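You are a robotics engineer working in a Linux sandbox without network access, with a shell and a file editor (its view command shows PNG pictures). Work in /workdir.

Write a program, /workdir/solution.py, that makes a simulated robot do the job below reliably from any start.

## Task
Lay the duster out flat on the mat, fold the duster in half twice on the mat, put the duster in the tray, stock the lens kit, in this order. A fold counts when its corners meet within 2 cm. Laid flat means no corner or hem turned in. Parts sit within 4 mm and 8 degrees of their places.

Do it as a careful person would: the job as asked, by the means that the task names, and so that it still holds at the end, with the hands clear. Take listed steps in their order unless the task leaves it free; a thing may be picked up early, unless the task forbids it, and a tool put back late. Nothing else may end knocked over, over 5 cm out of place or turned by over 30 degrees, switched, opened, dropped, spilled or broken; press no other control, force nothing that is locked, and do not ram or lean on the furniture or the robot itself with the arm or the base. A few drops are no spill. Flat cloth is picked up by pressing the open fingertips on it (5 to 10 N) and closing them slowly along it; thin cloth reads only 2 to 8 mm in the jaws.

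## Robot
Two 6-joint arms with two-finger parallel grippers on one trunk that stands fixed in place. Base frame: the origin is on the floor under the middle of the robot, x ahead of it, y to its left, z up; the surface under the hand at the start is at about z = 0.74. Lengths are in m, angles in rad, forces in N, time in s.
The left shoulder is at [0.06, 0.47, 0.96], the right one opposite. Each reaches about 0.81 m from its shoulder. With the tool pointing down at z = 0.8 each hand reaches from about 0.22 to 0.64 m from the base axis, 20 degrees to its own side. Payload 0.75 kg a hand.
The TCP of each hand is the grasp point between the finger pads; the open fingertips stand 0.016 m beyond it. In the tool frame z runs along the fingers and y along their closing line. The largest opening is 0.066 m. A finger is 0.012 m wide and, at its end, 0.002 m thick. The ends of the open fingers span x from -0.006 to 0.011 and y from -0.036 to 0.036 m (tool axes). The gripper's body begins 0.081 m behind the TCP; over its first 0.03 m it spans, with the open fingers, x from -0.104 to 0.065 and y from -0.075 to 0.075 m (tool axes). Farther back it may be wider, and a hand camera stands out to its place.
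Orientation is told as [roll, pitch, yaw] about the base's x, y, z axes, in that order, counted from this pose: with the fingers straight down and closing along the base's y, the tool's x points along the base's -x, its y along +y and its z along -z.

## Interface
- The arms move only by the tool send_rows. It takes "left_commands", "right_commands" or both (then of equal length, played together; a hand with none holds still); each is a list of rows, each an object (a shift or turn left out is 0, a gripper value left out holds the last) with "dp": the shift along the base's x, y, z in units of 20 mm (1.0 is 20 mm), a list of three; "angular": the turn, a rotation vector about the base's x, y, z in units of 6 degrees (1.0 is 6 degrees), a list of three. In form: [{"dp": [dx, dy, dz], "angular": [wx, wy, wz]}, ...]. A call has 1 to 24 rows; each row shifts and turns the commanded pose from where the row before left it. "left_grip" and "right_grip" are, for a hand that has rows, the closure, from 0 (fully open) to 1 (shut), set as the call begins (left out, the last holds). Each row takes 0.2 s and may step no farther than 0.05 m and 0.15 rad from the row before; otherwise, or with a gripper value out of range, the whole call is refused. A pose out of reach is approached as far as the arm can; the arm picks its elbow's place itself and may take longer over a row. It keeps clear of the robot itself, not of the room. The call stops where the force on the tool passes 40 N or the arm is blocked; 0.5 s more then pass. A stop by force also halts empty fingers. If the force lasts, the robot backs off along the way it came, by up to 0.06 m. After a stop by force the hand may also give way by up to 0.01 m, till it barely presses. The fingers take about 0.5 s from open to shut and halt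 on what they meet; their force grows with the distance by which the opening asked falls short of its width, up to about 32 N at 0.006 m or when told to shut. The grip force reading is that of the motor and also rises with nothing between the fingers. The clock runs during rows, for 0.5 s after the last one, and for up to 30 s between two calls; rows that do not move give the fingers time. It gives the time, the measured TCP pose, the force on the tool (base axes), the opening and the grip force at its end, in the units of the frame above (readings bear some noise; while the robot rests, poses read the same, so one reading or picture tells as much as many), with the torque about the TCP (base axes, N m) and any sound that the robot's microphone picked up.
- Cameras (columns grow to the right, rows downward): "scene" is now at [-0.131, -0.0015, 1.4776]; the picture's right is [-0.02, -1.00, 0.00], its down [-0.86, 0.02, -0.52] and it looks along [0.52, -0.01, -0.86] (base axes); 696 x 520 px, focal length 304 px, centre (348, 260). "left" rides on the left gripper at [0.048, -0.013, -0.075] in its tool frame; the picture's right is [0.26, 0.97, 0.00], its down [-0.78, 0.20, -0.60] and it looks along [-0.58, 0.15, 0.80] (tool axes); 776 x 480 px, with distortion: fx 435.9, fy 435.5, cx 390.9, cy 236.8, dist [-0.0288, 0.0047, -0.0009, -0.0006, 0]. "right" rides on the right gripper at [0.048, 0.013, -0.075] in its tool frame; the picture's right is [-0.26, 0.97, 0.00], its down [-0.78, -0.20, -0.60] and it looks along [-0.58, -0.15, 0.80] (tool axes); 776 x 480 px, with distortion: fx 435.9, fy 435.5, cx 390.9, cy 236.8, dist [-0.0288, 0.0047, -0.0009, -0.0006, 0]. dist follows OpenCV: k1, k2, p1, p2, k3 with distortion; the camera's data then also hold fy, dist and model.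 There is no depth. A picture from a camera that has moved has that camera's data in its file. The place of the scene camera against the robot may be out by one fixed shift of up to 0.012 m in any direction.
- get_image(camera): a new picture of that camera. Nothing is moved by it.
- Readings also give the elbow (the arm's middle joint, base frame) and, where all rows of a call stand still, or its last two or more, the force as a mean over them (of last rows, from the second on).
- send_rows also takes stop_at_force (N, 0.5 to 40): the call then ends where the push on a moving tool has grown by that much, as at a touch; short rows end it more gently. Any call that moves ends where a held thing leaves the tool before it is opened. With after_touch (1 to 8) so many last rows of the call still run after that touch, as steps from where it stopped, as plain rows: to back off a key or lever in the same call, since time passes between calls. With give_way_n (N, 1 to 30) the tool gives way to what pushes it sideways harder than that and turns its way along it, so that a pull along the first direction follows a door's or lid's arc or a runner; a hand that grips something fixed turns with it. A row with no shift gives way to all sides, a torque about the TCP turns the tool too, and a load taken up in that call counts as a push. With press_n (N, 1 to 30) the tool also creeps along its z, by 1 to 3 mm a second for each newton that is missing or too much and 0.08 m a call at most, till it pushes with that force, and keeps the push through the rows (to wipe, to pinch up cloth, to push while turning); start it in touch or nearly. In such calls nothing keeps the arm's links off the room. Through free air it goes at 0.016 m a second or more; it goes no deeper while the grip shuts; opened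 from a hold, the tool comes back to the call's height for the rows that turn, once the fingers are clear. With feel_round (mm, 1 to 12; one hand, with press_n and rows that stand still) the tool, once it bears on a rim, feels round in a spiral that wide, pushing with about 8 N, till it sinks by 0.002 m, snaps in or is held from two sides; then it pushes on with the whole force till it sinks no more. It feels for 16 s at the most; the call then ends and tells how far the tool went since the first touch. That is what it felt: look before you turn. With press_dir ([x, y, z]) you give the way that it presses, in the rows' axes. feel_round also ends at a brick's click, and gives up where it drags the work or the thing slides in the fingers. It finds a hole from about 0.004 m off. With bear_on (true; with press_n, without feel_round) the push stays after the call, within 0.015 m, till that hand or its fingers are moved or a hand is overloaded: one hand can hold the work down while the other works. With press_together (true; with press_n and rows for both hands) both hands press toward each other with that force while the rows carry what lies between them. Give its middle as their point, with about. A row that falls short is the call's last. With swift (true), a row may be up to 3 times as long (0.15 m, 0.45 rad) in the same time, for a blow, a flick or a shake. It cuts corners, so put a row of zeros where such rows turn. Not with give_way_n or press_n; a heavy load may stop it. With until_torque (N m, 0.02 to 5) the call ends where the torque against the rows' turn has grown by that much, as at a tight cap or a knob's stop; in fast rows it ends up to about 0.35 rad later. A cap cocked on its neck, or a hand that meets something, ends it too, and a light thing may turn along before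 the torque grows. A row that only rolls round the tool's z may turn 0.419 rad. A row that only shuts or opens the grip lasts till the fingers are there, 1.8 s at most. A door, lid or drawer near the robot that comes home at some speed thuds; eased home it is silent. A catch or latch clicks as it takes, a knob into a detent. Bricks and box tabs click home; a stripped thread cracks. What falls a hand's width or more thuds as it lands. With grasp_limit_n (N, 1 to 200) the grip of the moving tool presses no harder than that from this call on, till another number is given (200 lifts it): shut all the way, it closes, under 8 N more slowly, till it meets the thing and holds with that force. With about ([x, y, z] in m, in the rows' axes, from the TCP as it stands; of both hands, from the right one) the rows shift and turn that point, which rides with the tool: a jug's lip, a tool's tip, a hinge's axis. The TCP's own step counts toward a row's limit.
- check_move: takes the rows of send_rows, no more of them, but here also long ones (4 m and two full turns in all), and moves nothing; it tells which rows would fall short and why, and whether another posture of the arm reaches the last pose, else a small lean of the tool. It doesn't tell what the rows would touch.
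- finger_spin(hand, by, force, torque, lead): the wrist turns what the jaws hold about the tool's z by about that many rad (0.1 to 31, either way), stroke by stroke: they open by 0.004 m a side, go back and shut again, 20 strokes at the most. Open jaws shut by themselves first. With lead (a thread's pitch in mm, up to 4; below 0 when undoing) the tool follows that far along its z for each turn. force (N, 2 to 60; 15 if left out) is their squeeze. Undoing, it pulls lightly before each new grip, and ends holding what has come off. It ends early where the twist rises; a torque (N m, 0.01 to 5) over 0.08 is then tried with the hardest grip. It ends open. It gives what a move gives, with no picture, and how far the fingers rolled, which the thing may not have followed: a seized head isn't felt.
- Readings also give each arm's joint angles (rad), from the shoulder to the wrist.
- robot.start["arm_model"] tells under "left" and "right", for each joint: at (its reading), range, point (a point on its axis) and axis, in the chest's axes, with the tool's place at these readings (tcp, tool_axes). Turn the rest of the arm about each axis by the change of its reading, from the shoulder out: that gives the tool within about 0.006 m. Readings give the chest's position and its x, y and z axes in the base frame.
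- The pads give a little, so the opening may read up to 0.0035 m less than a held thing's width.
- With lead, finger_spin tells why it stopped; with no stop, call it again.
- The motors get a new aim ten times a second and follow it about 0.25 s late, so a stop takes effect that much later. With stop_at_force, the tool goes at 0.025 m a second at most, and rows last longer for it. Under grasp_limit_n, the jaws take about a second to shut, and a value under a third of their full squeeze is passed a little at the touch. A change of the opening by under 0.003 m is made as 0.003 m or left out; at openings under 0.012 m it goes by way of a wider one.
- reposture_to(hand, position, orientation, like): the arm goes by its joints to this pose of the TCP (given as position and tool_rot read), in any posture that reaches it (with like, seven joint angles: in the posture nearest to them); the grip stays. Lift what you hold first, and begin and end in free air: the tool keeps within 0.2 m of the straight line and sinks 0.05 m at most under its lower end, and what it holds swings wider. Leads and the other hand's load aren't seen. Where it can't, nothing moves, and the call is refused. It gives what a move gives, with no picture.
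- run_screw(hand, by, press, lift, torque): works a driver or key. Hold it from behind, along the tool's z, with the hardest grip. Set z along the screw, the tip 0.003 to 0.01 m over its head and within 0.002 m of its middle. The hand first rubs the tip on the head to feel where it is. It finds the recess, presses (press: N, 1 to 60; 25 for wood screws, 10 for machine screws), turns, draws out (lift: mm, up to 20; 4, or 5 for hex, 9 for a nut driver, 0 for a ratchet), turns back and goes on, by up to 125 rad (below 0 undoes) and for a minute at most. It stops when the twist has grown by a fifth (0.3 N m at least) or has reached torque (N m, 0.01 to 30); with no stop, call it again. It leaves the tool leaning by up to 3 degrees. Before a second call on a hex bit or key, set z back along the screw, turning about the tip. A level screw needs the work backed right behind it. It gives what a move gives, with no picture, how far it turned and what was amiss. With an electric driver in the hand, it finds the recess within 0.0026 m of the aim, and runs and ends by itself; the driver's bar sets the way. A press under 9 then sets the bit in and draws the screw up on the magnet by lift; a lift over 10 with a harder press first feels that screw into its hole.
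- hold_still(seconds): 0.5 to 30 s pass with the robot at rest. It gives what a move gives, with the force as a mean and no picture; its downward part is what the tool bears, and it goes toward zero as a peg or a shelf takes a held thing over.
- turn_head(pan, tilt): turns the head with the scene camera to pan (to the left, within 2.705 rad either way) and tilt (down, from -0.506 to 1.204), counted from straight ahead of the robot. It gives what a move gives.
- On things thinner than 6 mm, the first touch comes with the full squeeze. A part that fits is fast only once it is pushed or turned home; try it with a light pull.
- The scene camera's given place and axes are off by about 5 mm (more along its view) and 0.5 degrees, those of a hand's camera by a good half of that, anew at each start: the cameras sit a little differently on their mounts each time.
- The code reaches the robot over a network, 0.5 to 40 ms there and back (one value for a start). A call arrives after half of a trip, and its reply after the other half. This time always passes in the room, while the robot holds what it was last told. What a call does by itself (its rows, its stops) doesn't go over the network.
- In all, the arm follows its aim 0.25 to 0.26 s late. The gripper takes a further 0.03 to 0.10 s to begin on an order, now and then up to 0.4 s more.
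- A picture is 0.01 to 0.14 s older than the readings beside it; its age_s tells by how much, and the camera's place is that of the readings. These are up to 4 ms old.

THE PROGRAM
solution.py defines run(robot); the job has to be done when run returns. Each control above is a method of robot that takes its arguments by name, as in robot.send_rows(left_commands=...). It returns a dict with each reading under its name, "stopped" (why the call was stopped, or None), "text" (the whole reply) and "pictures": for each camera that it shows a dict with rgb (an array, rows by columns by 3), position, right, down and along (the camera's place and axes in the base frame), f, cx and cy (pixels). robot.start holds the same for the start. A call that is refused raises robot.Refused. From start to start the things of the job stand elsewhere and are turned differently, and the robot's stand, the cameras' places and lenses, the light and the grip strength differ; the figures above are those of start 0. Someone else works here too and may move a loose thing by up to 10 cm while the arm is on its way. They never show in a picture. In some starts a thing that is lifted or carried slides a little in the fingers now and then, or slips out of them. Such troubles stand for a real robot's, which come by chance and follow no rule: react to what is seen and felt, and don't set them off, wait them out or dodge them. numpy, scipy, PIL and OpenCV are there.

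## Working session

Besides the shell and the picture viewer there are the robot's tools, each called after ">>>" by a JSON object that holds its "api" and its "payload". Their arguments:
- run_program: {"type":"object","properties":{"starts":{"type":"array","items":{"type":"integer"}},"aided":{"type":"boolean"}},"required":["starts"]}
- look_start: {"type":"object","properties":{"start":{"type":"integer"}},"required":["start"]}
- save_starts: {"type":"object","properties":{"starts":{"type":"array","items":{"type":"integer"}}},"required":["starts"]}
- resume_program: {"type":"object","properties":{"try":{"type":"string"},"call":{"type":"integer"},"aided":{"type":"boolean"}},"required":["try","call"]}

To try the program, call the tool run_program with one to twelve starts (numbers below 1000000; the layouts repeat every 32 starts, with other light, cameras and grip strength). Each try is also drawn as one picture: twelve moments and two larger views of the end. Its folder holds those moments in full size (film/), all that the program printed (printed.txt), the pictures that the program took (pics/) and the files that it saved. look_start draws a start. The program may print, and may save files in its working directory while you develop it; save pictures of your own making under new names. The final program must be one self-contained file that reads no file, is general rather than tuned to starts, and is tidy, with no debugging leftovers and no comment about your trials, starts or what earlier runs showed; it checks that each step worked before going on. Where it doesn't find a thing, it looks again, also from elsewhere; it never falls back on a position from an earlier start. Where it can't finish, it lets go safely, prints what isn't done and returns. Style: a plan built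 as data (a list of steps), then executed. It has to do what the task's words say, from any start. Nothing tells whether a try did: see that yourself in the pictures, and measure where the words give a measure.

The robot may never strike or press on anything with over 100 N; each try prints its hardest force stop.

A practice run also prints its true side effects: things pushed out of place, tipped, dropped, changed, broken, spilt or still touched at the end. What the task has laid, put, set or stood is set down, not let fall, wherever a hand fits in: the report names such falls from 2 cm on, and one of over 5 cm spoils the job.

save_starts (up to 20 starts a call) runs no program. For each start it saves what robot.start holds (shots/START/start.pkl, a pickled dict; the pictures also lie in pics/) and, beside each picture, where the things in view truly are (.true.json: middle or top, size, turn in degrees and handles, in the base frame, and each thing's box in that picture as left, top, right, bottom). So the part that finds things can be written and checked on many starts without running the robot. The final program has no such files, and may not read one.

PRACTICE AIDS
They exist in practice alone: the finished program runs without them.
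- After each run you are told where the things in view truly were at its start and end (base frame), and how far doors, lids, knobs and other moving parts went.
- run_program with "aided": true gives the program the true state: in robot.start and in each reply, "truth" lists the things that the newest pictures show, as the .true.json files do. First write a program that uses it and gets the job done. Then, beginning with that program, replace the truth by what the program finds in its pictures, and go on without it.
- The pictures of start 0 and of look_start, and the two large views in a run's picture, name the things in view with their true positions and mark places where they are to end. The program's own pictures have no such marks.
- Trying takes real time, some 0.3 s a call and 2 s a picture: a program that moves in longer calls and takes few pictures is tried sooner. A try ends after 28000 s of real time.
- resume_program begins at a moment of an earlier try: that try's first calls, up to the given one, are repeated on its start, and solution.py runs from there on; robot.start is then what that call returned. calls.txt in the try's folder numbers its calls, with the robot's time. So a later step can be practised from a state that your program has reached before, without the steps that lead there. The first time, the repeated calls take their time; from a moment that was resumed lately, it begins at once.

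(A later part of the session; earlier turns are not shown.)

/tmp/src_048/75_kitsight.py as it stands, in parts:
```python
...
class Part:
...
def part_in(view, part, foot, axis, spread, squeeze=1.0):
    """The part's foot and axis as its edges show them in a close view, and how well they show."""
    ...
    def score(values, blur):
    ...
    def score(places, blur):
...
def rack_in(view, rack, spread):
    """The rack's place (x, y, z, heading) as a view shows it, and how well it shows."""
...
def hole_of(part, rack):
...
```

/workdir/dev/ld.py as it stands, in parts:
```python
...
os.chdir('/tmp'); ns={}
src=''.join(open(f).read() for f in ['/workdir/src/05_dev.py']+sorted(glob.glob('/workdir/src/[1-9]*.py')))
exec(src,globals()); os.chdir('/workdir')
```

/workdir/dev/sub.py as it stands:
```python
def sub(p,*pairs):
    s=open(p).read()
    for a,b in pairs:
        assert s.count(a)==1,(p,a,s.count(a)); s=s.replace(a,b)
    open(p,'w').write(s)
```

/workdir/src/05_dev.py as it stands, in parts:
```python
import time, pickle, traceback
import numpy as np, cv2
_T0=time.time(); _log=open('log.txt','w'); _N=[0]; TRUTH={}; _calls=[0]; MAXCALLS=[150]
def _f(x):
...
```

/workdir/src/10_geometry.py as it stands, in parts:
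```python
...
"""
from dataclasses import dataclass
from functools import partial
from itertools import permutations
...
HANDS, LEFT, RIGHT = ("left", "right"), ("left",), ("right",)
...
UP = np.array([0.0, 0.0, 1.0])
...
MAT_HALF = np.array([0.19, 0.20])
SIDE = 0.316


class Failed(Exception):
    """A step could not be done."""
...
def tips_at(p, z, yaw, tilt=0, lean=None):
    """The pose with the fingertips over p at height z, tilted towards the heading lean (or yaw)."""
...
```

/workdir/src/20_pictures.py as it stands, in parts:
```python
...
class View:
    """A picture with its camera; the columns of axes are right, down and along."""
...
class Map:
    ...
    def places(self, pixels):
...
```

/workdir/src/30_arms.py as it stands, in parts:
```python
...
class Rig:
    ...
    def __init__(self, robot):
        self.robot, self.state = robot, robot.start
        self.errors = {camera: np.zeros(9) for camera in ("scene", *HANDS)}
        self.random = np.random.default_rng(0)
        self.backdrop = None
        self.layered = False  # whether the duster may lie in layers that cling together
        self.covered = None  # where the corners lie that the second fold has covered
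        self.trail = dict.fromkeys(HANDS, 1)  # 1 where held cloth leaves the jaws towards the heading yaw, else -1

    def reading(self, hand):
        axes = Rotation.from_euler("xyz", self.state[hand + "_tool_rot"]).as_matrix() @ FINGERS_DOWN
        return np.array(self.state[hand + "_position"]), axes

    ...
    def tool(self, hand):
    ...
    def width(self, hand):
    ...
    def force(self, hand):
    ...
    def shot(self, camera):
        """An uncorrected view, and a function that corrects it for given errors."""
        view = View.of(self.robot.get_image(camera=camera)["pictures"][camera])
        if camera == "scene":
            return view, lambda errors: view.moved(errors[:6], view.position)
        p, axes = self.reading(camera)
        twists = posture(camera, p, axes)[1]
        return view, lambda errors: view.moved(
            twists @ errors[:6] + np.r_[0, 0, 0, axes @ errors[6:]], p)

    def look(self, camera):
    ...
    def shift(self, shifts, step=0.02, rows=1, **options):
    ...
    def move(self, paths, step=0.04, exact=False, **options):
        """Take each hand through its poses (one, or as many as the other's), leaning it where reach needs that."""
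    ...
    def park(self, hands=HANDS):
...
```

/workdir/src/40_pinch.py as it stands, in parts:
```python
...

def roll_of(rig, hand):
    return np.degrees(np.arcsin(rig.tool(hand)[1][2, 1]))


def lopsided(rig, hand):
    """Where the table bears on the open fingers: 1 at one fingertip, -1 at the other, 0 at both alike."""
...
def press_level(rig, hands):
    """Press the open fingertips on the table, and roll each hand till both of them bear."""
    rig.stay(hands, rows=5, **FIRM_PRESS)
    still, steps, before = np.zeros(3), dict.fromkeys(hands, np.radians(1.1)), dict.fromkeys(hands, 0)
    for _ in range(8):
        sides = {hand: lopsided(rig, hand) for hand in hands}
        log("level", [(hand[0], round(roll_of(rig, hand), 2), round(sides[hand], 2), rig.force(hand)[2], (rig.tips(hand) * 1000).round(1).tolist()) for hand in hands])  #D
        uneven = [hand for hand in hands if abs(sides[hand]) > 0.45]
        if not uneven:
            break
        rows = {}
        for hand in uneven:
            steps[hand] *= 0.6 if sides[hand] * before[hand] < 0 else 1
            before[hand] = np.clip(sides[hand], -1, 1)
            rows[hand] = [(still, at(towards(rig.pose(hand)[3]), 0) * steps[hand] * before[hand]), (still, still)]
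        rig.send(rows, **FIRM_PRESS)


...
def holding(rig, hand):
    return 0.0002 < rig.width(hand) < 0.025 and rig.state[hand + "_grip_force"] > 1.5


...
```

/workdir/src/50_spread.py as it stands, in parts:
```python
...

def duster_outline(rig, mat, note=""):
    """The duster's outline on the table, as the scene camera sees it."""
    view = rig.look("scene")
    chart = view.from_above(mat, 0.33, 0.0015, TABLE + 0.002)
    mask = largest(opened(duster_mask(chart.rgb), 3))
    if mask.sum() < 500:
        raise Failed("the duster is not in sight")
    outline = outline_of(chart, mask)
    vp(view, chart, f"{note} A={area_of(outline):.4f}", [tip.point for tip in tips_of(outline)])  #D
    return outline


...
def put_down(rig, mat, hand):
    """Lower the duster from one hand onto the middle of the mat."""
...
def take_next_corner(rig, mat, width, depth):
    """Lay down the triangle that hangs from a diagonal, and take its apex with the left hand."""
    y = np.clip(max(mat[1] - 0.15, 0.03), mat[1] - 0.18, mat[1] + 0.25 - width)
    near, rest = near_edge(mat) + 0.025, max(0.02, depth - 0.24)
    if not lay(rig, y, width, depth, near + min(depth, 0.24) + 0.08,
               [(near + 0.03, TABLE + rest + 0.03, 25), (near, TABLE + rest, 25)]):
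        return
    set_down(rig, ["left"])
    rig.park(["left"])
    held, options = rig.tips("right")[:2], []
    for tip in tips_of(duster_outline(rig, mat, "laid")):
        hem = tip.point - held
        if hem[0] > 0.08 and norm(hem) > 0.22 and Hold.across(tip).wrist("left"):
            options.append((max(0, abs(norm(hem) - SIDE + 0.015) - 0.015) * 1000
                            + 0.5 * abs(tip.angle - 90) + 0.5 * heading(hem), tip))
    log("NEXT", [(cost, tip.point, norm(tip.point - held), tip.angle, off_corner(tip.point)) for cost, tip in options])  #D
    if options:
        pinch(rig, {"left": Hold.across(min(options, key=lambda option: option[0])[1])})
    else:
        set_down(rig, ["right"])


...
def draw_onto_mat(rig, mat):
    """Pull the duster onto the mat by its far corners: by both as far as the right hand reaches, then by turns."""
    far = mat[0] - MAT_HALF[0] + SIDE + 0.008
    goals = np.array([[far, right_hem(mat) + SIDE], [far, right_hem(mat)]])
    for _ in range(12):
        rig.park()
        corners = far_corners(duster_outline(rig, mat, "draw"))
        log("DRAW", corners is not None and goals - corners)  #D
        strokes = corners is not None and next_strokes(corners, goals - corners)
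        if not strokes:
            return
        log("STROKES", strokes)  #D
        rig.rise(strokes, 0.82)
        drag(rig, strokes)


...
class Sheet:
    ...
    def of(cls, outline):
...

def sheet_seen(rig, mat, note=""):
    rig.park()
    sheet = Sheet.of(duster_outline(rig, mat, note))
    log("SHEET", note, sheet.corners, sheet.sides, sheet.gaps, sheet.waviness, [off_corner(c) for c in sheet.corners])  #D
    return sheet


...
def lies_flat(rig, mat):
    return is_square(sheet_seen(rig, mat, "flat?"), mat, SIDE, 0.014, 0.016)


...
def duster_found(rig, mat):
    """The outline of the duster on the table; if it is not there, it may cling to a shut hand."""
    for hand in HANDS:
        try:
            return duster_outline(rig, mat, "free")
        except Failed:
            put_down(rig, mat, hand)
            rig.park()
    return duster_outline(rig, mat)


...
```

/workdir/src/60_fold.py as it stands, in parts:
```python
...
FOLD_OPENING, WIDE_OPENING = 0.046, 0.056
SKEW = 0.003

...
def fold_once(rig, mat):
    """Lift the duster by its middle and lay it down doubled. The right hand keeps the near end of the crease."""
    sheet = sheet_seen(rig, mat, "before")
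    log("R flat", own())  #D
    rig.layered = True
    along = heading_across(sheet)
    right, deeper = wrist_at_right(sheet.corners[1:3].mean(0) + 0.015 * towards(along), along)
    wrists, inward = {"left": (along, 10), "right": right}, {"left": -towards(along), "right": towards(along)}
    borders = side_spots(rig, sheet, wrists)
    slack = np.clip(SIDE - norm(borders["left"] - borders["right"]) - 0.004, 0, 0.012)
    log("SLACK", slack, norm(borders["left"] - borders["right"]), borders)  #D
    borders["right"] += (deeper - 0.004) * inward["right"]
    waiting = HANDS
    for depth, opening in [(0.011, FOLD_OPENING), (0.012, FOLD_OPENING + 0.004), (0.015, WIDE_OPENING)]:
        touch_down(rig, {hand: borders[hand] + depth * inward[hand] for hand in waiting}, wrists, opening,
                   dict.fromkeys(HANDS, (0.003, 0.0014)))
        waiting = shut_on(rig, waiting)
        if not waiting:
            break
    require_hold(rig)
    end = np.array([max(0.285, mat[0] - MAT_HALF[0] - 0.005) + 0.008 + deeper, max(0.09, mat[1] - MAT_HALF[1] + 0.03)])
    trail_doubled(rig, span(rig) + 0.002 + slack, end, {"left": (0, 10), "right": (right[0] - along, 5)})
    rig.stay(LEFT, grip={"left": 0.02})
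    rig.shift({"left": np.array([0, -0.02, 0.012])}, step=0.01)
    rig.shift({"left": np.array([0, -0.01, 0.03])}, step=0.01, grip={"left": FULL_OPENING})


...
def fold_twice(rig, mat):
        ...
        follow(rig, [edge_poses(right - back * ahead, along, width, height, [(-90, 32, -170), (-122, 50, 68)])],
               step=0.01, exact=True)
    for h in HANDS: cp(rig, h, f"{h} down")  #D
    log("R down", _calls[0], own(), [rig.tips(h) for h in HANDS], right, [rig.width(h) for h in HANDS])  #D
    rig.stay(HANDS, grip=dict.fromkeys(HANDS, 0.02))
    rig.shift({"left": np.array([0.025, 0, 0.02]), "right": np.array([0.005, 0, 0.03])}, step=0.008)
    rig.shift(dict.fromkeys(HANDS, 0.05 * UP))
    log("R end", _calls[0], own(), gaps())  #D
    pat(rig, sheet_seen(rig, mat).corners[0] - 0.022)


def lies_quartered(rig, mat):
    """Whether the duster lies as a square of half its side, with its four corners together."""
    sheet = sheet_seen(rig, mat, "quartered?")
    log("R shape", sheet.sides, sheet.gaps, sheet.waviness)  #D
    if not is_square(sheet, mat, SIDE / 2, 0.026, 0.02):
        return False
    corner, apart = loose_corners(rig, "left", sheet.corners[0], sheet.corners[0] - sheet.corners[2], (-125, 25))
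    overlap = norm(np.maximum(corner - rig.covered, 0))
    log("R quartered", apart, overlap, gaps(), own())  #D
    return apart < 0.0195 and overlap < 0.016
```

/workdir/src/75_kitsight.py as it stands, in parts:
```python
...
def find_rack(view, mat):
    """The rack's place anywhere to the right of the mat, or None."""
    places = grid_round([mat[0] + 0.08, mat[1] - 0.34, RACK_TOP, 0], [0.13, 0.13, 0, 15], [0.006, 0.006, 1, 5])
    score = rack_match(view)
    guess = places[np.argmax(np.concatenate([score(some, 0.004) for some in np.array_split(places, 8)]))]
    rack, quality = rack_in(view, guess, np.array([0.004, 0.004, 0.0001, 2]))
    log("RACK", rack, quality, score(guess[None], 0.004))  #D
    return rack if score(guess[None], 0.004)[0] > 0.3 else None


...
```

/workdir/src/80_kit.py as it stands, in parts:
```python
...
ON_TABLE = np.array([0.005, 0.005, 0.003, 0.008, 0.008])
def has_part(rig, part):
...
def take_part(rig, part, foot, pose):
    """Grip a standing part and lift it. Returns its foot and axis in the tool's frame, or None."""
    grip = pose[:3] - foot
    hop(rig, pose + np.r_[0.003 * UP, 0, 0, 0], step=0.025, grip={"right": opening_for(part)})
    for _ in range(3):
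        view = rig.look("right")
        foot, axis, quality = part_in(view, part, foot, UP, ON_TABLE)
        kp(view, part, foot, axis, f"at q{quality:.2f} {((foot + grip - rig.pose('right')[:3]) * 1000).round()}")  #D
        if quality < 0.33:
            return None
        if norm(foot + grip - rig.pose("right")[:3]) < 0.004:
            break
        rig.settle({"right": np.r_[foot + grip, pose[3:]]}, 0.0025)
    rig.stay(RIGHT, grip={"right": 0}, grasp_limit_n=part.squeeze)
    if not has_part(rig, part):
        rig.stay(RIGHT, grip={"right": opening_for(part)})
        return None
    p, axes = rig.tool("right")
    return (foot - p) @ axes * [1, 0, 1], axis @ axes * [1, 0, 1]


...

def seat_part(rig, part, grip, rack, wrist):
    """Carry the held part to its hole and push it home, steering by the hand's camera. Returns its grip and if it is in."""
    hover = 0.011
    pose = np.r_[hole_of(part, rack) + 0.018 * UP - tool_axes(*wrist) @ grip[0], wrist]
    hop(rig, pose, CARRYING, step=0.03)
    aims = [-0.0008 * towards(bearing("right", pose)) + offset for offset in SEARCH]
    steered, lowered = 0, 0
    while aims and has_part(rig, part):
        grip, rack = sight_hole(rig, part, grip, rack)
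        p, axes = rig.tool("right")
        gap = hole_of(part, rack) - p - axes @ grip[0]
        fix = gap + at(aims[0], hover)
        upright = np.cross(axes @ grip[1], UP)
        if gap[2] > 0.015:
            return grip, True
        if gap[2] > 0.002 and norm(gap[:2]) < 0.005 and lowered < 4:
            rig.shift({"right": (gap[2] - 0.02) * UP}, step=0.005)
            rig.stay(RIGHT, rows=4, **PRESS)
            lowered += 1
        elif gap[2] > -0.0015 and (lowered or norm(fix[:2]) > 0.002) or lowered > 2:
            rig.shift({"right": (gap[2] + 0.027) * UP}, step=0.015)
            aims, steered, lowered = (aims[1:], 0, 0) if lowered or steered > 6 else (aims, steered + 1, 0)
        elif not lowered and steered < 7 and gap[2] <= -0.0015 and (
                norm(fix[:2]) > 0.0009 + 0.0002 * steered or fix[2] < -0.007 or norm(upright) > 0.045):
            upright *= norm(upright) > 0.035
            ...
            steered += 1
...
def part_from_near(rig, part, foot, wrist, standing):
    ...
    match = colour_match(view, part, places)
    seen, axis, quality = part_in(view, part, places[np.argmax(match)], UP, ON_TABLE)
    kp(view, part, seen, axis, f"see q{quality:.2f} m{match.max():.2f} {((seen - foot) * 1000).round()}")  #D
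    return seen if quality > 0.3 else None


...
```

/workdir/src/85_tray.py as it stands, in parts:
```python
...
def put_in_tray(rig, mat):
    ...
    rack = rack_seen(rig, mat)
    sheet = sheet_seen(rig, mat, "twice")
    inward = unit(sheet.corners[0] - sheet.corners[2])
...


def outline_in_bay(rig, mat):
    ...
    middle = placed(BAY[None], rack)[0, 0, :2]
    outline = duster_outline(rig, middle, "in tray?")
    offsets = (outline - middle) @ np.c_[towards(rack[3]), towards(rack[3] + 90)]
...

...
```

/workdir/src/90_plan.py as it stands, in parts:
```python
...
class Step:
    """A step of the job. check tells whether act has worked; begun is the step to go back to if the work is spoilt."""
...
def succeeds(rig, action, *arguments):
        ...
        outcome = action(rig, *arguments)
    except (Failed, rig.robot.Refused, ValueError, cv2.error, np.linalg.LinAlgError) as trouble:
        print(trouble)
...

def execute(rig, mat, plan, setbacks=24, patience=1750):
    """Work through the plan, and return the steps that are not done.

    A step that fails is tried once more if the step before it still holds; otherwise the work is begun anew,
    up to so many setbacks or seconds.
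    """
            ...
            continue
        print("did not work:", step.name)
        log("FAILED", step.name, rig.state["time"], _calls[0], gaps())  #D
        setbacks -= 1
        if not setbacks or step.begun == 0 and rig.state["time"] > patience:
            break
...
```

```bash
cd /workdir; cp -r src /tmp/src_bak_n; python3 - <<'E'
exec(open('dev/sub.py').read())
sub('src/10_geometry.py',
 ('from dataclasses import dataclass\n','import time\nfrom dataclasses import dataclass\n'),
 ('SIDE = 0.316\n','SIDE = 0.316\nTIME_ALLOWED = 25000  # seconds by the clock, after which the job is given up\n'))
sub('src/30_arms.py',
 ('        self.robot, self.state = robot, robot.start\n','        self.robot, self.state = robot, robot.start\n        self.deadline = time.time() + TIME_ALLOWED\n'),
 ('    def reading(self, hand):\n','    def out_of_time(self):\n        return time.time() > self.deadline\n\n    def reading(self, hand):\n'),
 ('        view = View.of(self.robot.get_image(','        if self.out_of_time():\n            raise Failed("time is up")\n        view = View.of(self.robot.get_image('))
sub('src/40_pinch.py',
 ('    return 0.0002 < rig.width(hand) < 0.025 and rig.state[hand + "_grip_force"] > 1.5',
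  '    """Whether there is cloth in the jaws; on a soft bunch of it the grip force may stay low."""\n    width = rig.width(hand)\n    return 0.0008 < width < 0.012 or 0.0002 < width < 0.025 and rig.state[hand + "_grip_force"] > 1.5'))
sub('src/50_spread.py',
 ('def duster_outline(rig, mat, note=""):\n    """The duster\'s outline on the table, as the scene camera sees it."""\n    view = rig.look("scene")',
  'def duster_outline(rig, mat, camera="scene"):\n    """The duster\'s outline on the table."""\n    view = rig.look(camera)'),
 ('f"{note} A=','f"A='),
 ('duster_outline(rig, mat, "laid")','duster_outline(rig, mat)'),
 ('duster_outline(rig, mat, "draw")','duster_outline(rig, mat)'),
 ('def sheet_seen(rig, mat, note=""):','def sheet_seen(rig, mat):'),
 ('Sheet.of(duster_outline(rig, mat, note))','Sheet.of(duster_outline(rig, mat))'),
 ('log("SHEET", note, ','log("SHEET", '),
 ('sheet_seen(rig, mat, "flat?")','sheet_seen(rig, mat)'),
 ('''    """The outline of the duster on the table; if it is not there, it may cling to a shut hand."""
    for hand in HANDS:
        try:
            return duster_outline(rig, mat, "free")
        except Failed:
            put_down(rig, mat, hand)
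            rig.park()
    return duster_outline(rig, mat)
''','''    """The duster's outline on the table. Where the head sees none, it may cling to a hand, or a hand may see it."""
    for hand in HANDS:
        try:
            return duster_outline(rig, mat)
        except Failed:
            put_down(rig, mat, hand)
            rig.park()
    rig.move({"left": tips_at(mat + [-0.1, 0.05], 1.08, -40, 20)})
    return duster_outline(rig, mat, "left")
'''))
sub('src/60_fold.py',
 ('SKEW = 0.003','SKEW = 0.0045'),
 ('sheet_seen(rig, mat, "before")','sheet_seen(rig, mat)'),
 ('sheet_seen(rig, mat, "quartered?")','sheet_seen(rig, mat)'))
sub('src/85_tray.py',
 ('sheet_seen(rig, mat, "twice")','sheet_seen(rig, mat)'),
 ('duster_outline(rig, middle, "in tray?")','duster_outline(rig, middle)'))
sub('src/75_kitsight.py',
 ('''    rack, quality = rack_in(view, guess, np.array([0.004, 0.004, 0.0001, 2]))
    log("RACK", rack, quality, score(guess[None], 0.004))  #D
    return rack if score(guess[None], 0.004)[0] > 0.3 else None
''','''    if score(guess[None], 0.004)[0] < 0.3:
        return None
    return rack_in(view, guess, np.array([0.004, 0.004, 0.0001, 2]))[0]
'''))
sub('src/80_kit.py',
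 ('def seat_part(','def has_slid(grip):\n    """Whether a part is held so low that the fingertips would meet the rack before it is home."""\n    return -grip[0] @ grip[1] < 0.035\n\n\ndef seat_part('),
 ('hole_of(part, rack) + 0.018 * UP','hole_of(part, rack) + 0.023 * UP'),
 ('''        if gap[2] > 0.002 and norm(gap[:2]) < 0.005 and lowered < 4:
''','''        if lowered > 1 and has_slid(grip):
            break
        bumped = not lowered and rig.force("right")[2] > 15
        if gap[2] > 0.002 and norm(gap[:2]) < 0.005 and lowered < 4:
'''),
 ('''        elif gap[2] > -0.0015 and (lowered or norm(fix[:2]) > 0.002) or lowered > 2:
            rig.shift({"right": (gap[2] + 0.027) * UP}, step=0.015)''',
  '''        elif gap[2] > -0.0015 and (lowered or norm(fix[:2]) > 0.002) or lowered > 2 or bumped and gap[2] > -0.009:
            rig.shift({"right": (gap[2] + 0.027) * UP}, step=0.015)'''),
 ('''            if not has_part(rig, part):
                break
            now =''','''            if not has_part(rig, part) or has_slid(grip):
                break
            now ='''))
sub('src/90_plan.py',
 ('    except (Failed, rig.robot.Refused, ValueError, cv2.error, np.linalg.LinAlgError) as trouble:','    except Exception as trouble:'),
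 ('def execute(rig, mat, plan, setbacks=24, patience=1750):','def execute(rig, mat, plan, setbacks=30):'),
 ('otherwise the work is begun anew,\n    up to so many setbacks or seconds.','otherwise the work is begun anew,\n    up to so many setbacks.'),
 ('if not setbacks or step.begun == 0 and rig.state["time"] > patience:','if not setbacks or rig.out_of_time():'),
 ('print("did not work:", step.name)','print("did not work:", step.name)'))
E
cat > final.py <<'E'
import glob,re,sys,ast,builtins,symtable
text=''.join(l for f in sorted(glob.glob('/workdir/src/[1-9]*.py')) for l in open(f) if not l.rstrip().endswith('#D'))
if len(sys.argv)>1: text=text.replace('TIME_ALLOWED = 25000','TIME_ALLOWED = '+sys.argv[1])
open('/workdir/solution.py','w').write(text)
tree=ast.parse(text); top=symtable.symtable(text,'s','exec')
defined={s.get_name() for s in top.get_symbols() if s.is_assigned() or s.is_imported() or s.is_namespace()}
used=set()
def walk(t):
    for s in t.get_symbols():
        n=s.get_name()
        if s.is_global() and s.is_referenced() or t is top and s.is_referenced():
            used.add(n)
            if n not in defined and not hasattr(builtins,n): print('UNDEFINED',n,t.get_name())
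    for c in t.get_children(): walk(c)
walk(top)
print('unused globals',defined-used)
for fn in ast.walk(tree):
    if isinstance(fn,ast.FunctionDef):
        st={n.id for n in ast.walk(fn) if isinstance(n,ast.Name) and isinstance(n.ctx,ast.Store)}|{a.arg for a in fn.args.args}
        ld={n.id for n in ast.walk(fn) if isinstance(n,ast.Name) and isinstance(n.ctx,ast.Load)}
        if st-ld-{'_','self'}: print('unused in',fn.name,st-ld-{'_'})
print(len(text.split('\n')),'lines; longest',max(map(len,text.split('\n'))))
E
python3 final.py; grep -n 'log(\|save(\|TRUTH\|own()' solution.py | grep -v np.log
```

```text
unused globals {'roll_of', 'run'}
unused in lies_doubled {'mat'}
unused in part_from_near {'axis'}
2114 lines; longest 132
```

```bash
cd /workdir; for d in runs/127_start*; do echo $d $(stat -c %y $d/cal.pkl | cut -c12-19) $(stat -c %y $d/log.txt | cut -c12-19) $(stat -c %y $d/film.png | cut -c12-19) $(grep -o 'rt [0-9]*' $d/log.txt | tail -1); done; ls runs/127_start99 | grep -v '^[a-z]_[0-9]'; head -5 runs/127_start99/calls.txt | cut -c1-300; ls runs/127_start99/pics | wc -l; du -sh runs/127_start99; df -h /workdir | tail -1; nproc; free -g | head -2
```

```text
runs/127_start100 22:31:14 23:01:45 00:00:00 rt
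runs/127_start101 22:30:14 23:03:23 00:00:00 rt
runs/127_start104 22:30:14 22:55:37 00:00:00 rt
runs/127_start105 22:30:13 22:55:50 00:00:00 rt
runs/127_start108 22:31:14 23:01:03 00:00:00 rt
runs/127_start109 22:31:06 22:59:02 00:00:00 rt
runs/127_start110 22:31:04 23:05:08 00:00:00 rt
runs/127_start112 22:31:12 23:04:24 00:00:00 rt
runs/127_start96 22:30:12 22:54:52 00:00:00 rt
runs/127_start97 22:30:05 23:00:26 00:00:00 rt
runs/127_start98 22:31:15 23:01:03 00:00:00 rt
runs/127_start99 22:30:08 22:51:30 00:00:00 rt 1300
cal.pkl
calls.txt
cp_042_203.pkl
cp_043_206.pkl
cp_046_210.pkl
cp_048_214.pkl
cp_049_219.pkl
cp_050_220.pkl
film
film.png
log.txt
pics
printed.txt
solution.py
stag_037_188.pkl
stag_039_192.pkl
stag_041_196.pkl
stag_047_210.pkl
stag_054_239.pkl
stag_063_269.pkl
1 2.8 s send_rows
2 3.9 s turn_head
3 3.9 s get_image
4 6.1 s send_rows
5 6.8 s send_rows
244
106M	runs/127_start99
/dev/vda        252G   19G   63G  23% /
2
               total        used        free      shared  buff/cache   available
Mem:               3           0           3           0           0           3
```

```bash
cd /workdir; python3 - <<'E'
exec(open('dev/sub.py').read())
sub('src/40_pinch.py',('''def roll_of(rig, hand):
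    return np.degrees(np.arcsin(rig.tool(hand)[1][2, 1]))


''',''),('round(roll_of(rig, hand), 2), ',''))
sub('src/80_kit.py',('    seen, axis, quality = part_in(view, part, places[np.argmax(match)], UP, ON_TABLE)\n    kp(view, part, seen, axis,','    seen, _, quality = part_in(view, part, places[np.argmax(match)], UP, ON_TABLE)\n    kp(view, part, seen, UP,'))
E
python3 final.py; tail -85 solution.py; awk 'length>125' solution.py
```

```text
unused globals {'run'}
unused in lies_doubled {'mat'}
2110 lines; longest 132
    """Whether the duster lies in the tray with its corners still together."""
    outline = outline_in_bay(rig, mat)
    if outline is None:
        return False
    corners = Sheet.of(outline).corners
    apart = loose_corners(rig, "right", corners[3], corners[3] - corners[1], (-45, 0))[1]
    return apart < 0.021


# ---------------------------------------------------------------- the job

@dataclass
class Step:
    """A step of the job. check tells whether act has worked; begun is the step to go back to if the work is spoilt."""
    name: str
    act: callable
    check: callable
    begun: int


def make_plan():
    plan = [Step("lay the duster out flat", spread, lies_flat, 0),
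            Step("fold the duster once", fold_once, lies_doubled, 0),
            Step("fold the duster again", fold_twice, lies_quartered, 0),
            Step("put the duster in the tray", put_in_tray, lies_in_tray, 0)]
    first = len(plan)
    for count, part in enumerate(KIT, 1):
        plan.append(Step(f"stock the {part.name}", partial(stock, part=part), partial(are_stocked, parts=KIT[:count]), first))
    return plan


def succeeds(rig, action, *arguments):
    """Whether an action runs to its end, and a check comes out true."""
    try:
        outcome = action(rig, *arguments)
    except Exception as trouble:
        print(trouble)
        return False
    return outcome is None or bool(outcome)


def execute(rig, mat, plan, setbacks=30):
    """Work through the plan, and return the steps that are not done.

    A step that fails is tried once more if the step before it still holds; otherwise the work is begun anew,
    up to so many setbacks.
    """
    index, repeated = 0, False
    while index < len(plan):
        step = plan[index]
        if succeeds(rig, step.act, mat) and succeeds(rig, step.check, mat):
            index, repeated = index + 1, False
            continue
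        print("did not work:", step.name)
        setbacks -= 1
        if not setbacks or rig.out_of_time():
            break
        repeated = (index > step.begun and not repeated and not hands_holding(rig)
                    and succeeds(rig, plan[index - 1].check, mat))
        index = index if repeated else step.begun
    return plan[index:]


def clear_hands(rig, mat):
    """Set down on the mat whatever is still held, and take the hands away."""
    if any(has_part(rig, part) for part in KIT):
        hop(rig, np.r_[mat - [0.1, 0.14], TABLE + 0.1, rig.pose("right")[3:]], CARRYING)
        rig.stay(RIGHT, rows=24, **PRESS)
        let_go(rig, RIGHT, FULL_OPENING)
    empty_hands(rig, mat)
    rig.park()


def run(robot):
    rig, plan = Rig(robot), make_plan()
    try:
        mat = survey(rig)
        plan = execute(rig, mat, plan)
        if not plan and outline_in_bay(rig, mat) is None:
            print("not done: the duster no longer lies in the tray")
        clear_hands(rig, mat)
    except (Failed, robot.Refused) as trouble:
        print(trouble)
    for step in plan:
        print("not done:", step.name)
               [(edge + 0.03, TABLE + 0.08, 10), (edge - 0.035, TABLE + 0.06, 20, 180), (edge - 0.035, TABLE + 0.016, 30, 180)]):
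            cost = 1000 * abs(norm(hem) - SIDE) + 0.5 * (abs(left.angle - 90) + abs(right.angle - 90)) + 500 * (beyond.max() + sag)
    lengths = np.array([behind[np.abs(across - side) < 0.015].max(initial=0.01) for side in (0, norm(corners[0] - corners[1]))])
    ends = [i for i in np.flatnonzero(cloth[:-20]) if not cloth[i + 1:i + 21].any() and cloth[max(0, i - 20):i + 1].mean() > 0.5]
    return max(far_stagger, near_stagger) < 0.022 and abs(norm(far - near) - SIDE) < 0.016 and np.all(np.abs(widths - 0.135) < 0.02)
            rows += [(bottom + share * (top - bottom), lower + share * (upper - lower), (upper - lower) / (top - bottom), band)
        points = feet[:, None] + np.r_[z, z, rim_z][:, None] * axes[:, None] + np.r_[radius, radius, rim_radius][:, None] * outward
        step = read_at(light, view, placed(rack_edges(blur), places)) - read_at(light, view, placed(rack_edges(-blur), places))
        foot, axis, quality = max((part_in(view, part, p + axes @ grip[0] + drop * UP, axes @ grip[1], 2.5 * IN_HAND, squeeze)
        plan.append(Step(f"stock the {part.name}", partial(stock, part=part), partial(are_stocked, parts=KIT[:count]), first))
```

```bash
cd /workdir; python3 final.py 200; cat >> solution.py <<'E'


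def make_plan():
    return [Step(KIT[i].name, partial(stock, part=KIT[i]), partial(are_stocked, parts=KIT[i:]), 0) for i in (3, 2, 1)]
E
```

```text
unused globals {'run'}
unused in lies_doubled {'mat'}
2110 lines; longest 132
```

>>> {"api": "run_program", "payload": {"starts": [105,104,96], "aided": true}}

```text
start 105: the program ran to its end; ended at 186 s after 141 calls; force stops 0; side effects: none; picture: runs/129_start105/film.png
truly, at the start (base frame, m): duster middle [0.536, 0.074, 0.763], its own corners [[0.495, 0.157, 0.741], [0.557, 0.097, 0.753], [0.559, -0.057, 0.742], [0.603, 0.064, 0.741]], 17% lying open; mat top [0.513, 0.089, 0.741], turned -90.0 degrees; tray top [0.453, -0.236, 0.744], turned -90.0 degrees; lens spray bottle middle [0.34, -0.385, 0.788], turned -128.0 degrees; lens brush middle [0.706, -0.423, 0.79], turned -57.0 degrees; air blower middle [0.59, -0.414, 0.79], turned -75.0 degrees; swab tube middle [0.459, -0.435, 0.78], turned 20.0 degrees; tray middle [0.485, -0.236, 0.752], turned -90.0 degrees
truly, at the end (base frame, m): duster middle [0.536, 0.074, 0.763], its own corners [[0.495, 0.157, 0.741], [0.557, 0.097, 0.753], [0.559, -0.057, 0.742], [0.603, 0.064, 0.741]], 17% lying open; mat top [0.513, 0.089, 0.741], turned -90.0 degrees; tray top [0.445, -0.233, 0.744], turned -92.0 degrees; lens spray bottle middle [0.34, -0.385, 0.788], turned -128.0 degrees; lens brush middle [0.706, -0.423, 0.79], turned -57.0 degrees; air blower middle [0.584, -0.262, 0.794], turned -110.0 degrees; swab tube middle [0.42, -0.049, 0.781], turned -10.0 degrees; thumb nut middle [0.398, 0.434, 0.747], turned -90.0 degrees; screw terminal middle [0.373, 0.584, 0.756], turned -90.0 degrees; thumb nut middle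 [0.433, 0.499, 0.747], turned -90.0 degrees; screw terminal middle [0.373, 0.616, 0.756], turned -90.0 degrees; thumb nut middle [0.473, 0.434, 0.747], turned -90.0 degrees; supply module middle [0.523, 0.544, 0.761], turned -95.0 degrees; tray middle [0.477, -0.234, 0.752], turned -92.0 degrees
did not work: swab tube
did not work: air blower
did not work: swab tube
time is up
did not work: swab tube
not done: swab tube
not done: air blower
not done: lens brush

start 104: the program ran to its end; ended at 156 s after 139 calls; force stops 0; side effects: none; picture: runs/129_start104/film.png
truly, at the start (base frame, m): duster middle [0.472, 0.224, 0.763], its own corners [[0.415, 0.292, 0.741], [0.485, 0.228, 0.746], [0.571, 0.125, 0.741], [0.444, 0.181, 0.741]], 19% lying open; mat top [0.513, 0.239, 0.741], turned -90.0 degrees; tray top [0.453, -0.086, 0.744], turned -90.0 degrees; lens spray bottle middle [0.515, -0.266, 0.788], turned -111.0 degrees; lens brush middle [0.654, -0.163, 0.79], turned -60.0 degrees; air blower middle [0.416, -0.238, 0.79], turned 22.0 degrees; swab tube middle [0.533, -0.32, 0.78], turned -174.0 degrees; tray middle [0.485, -0.086, 0.752], turned -90.0 degrees
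truly, at the end (base frame, m): duster middle [0.472, 0.224, 0.763], its own corners [[0.415, 0.292, 0.741], [0.485, 0.228, 0.746], [0.571, 0.125, 0.741], [0.444, 0.181, 0.741]], 19% lying open; tray top [0.445, -0.088, 0.744], turned -93.0 degrees; lens spray bottle middle [0.515, -0.266, 0.788], turned -111.0 degrees; lens brush middle [0.654, -0.163, 0.79], turned -60.0 degrees; air blower middle [0.582, -0.121, 0.794], turned 4.0 degrees; swab tube middle [0.58, -0.178, 0.784], turned 157.0 degrees; thumb nut middle [0.398, 0.584, 0.747], turned -90.0 degrees; thumb nut middle [0.473, 0.584, 0.747], turned -90.0 degrees; thumb nut middle [0.433, 0.649, 0.747], turned -90.0 degrees; screw terminal middle [0.373, 0.734, 0.756], turned -90.0 degrees
did not work: air blower
time is up
did not work: swab tube
not done: swab tube
not done: air blower
not done: lens brush

start 96: the program ran to its end; ended at 187 s after 134 calls; force stops 0; side effects: none; picture: runs/129_start96/film.png
truly, at the start (base frame, m): duster middle [0.465, 0.035, 0.756], its own corners [[0.46, 0.122, 0.741], [0.512, 0.048, 0.754], [0.449, -0.105, 0.743], [0.418, 0.025, 0.745]], 19% lying open; mat top [0.463, 0.089, 0.741], turned -90.0 degrees; tray top [0.403, -0.236, 0.744], turned -90.0 degrees; lens spray bottle middle [0.498, -0.416, 0.788], turned -163.0 degrees; lens brush middle [0.546, -0.381, 0.79], turned -57.0 degrees; air blower middle [0.737, -0.421, 0.79], turned 53.0 degrees; swab tube middle [0.309, -0.417, 0.78], turned 154.0 degrees; tray middle [0.435, -0.236, 0.752], turned -90.0 degrees
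truly, at the end (base frame, m): duster middle [0.465, 0.035, 0.756], its own corners [[0.46, 0.122, 0.741], [0.512, 0.048, 0.754], [0.449, -0.105, 0.743], [0.418, 0.025, 0.745]], 19% lying open; mat top [0.463, 0.089, 0.741], turned -90.0 degrees; tray top [0.394, -0.241, 0.744], turned -92.0 degrees; lens spray bottle middle [0.498, -0.416, 0.788], turned -163.0 degrees; lens brush middle [0.546, -0.381, 0.79], turned -57.0 degrees; air blower middle [0.366, -0.051, 0.791], turned -173.0 degrees; swab tube middle [0.531, -0.328, 0.784], turned 154.0 degrees; thumb nut middle [0.348, 0.434, 0.747], turned -90.0 degrees; screw terminal middle [0.323, 0.584, 0.756], turned -90.0 degrees; thumb nut middle [0.383, 0.499, 0.747], turned -90.0 degrees; screw terminal middle [0.323, 0.616, 0.756], turned -90.0 degrees; thumb nut middle [0.423, 0.434, 0.747], turned -90.0 degrees; supply module middle [0.473, 0.544, 0.761], turned -95.0 degrees; tray middle [0.426, -0.242, 0.752], turned -92.0 degrees; clamp bar middle [0.538, 0.439, 0.744], turned 0.0 degrees; backup battery middle [0.573, 0.544, 0.761], turned -86.0 degrees
did not work: air blower
did not work: air blower
time is up
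did not work: air blower
not done: air blower
not done: lens brush
```

```bash
cd /workdir; cat dev/ld.py; ls runs/129_start104 runs/129_start104/pics | head -60; awk '{printf "%s@%s:%s ", $1,$2,substr($4,1,1)}' runs/129_start104/calls.txt; cat runs/129_start104/pics/$(ls runs/129_start104/pics | grep scene.json | tail -1)
```

```text
import sys,glob,pickle,os,numpy as np,cv2
os.chdir('/tmp'); ns={}
src=''.join(open(f).read() for f in ['/workdir/src/05_dev.py']+sorted(glob.glob('/workdir/src/[1-9]*.py')))
exec(src,globals()); os.chdir('/workdir')
runs/129_start104:
calls.txt
film
film.png
pics
printed.txt
solution.py

runs/129_start104/pics:
000_left.json
000_left.png
000_right.json
000_right.png
000_scene.json
000_scene.png
003_scene.json
003_scene.png
006_left.json
006_left.png
007_right.json
007_right.png
011_left.json
011_left.png
012_right.json
012_right.png
016_left.json
016_left.png
017_right.json
017_right.png
020_scene.json
020_scene.png
024_right.json
024_right.png
027_right.json
027_right.png
030_right.json
030_right.png
032_right.json
032_right.png
037_right.json
037_right.png
041_right.json
041_right.png
044_right.json
044_right.png
046_right.json
046_right.png
048_right.json
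048_right.png
051_right.json
051_right.png
053_right.json
053_right.png
055_right.json
055_right.png
057_right.json
057_right.png
060_right.json
060_right.png
062_right.json
1@2.4:s 2@3.5:t 3@3.5:g 4@5.9:s 5@6.6:s 6@6.7:g 7@6.7:g 8@9.4:s 9@10.1:s 10@10.2:g 11@10.2:g 12@15.2:s 13@16.0:s 14@16.0:g 15@16.0:g 16@20.8:s 17@20.9:g 18@25.8:s 19@26.5:s 20@26.5:g 21@29.2:s 22@29.9:s 23@29.9:g 24@32.2:s 25@32.2:g 26@33.0:s 27@33.0:g 28@33.8:s 29@34.5:s 30@35.3:s 31@36.0:s 32@36.0:g 33@37.6:s 34@41.0:s 35@41.1:g 36@43.2:s 37@43.2:g 38@45.4:s 39@45.4:g 40@47.5:s 41@47.6:g 42@49.1:s 43@49.2:g 44@50.3:s 45@50.3:g 46@51.5:s 47@51.5:g 48@52.6:s 49@52.6:g 50@54.8:s 51@54.8:g 52@57.0:s 53@57.0:g 54@59.1:s 55@59.1:g 56@61.3:s 57@61.3:g 58@63.4:s 59@63.4:g 60@65.1:s 61@65.2:g 62@66.3:s 63@66.3:g 64@67.9:s 65@69.2:s 66@69.2:g 67@70.3:s 68@70.4:g 69@71.7:s 70@71.8:g 71@73.9:s 72@73.9:g 73@76.1:s 74@76.1:g 75@78.2:s 76@78.2:g 77@80.4:s 78@80.4:g 79@82.5:s 80@82.6:g 81@84.7:s 82@84.8:g 83@86.5:s 84@86.5:g 85@87.9:s 86@87.9:g 87@89.2:s 88@89.2:g 89@90.4:s 90@90.4:g 91@92.5:s 92@92.6:g 93@94.1:s 94@95.5:s 95@95.5:g 96@96.7:s 97@98.4:s 98@102.1:s 99@102.1:g 100@104.3:s 101@104.3:g 102@109.4:s 103@110.1:s 104@110.1:g 105@113.0:s 106@113.7:s 107@113.7:g 108@116.4:s 109@116.4:g 110@117.2:s 111@117.9:s 112@118.6:s 113@119.3:s 114@119.4:g 115@121.3:s 116@125.2:s 117@125.2:g 118@127.4:s 119@127.4:g 120@129.6:s 121@129.6:g 122@131.7:s 123@131.7:g 124@133.5:s 125@133.5:g 126@134.8:s 127@136.2:s 128@136.2:g 129@137.3:s 130@139.0:s 131@143.2:s 132@143.2:g 133@145.2:s 134@145.2:g 135@147.2:s 136@147.2:g 137@152.1:s 138@152.8:s 139@156.0:s {"position": [-0.1239, 0.0184, 1.4877], "right": [0.217, -0.9762, 0.0], "down": [-0.7657, -0.1702, -0.6203], "along": [0.6055, 0.1346, -0.7844], "f": 357.2, "cx": 348.0, "cy":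 260.0, "age_s": 0.109}
```

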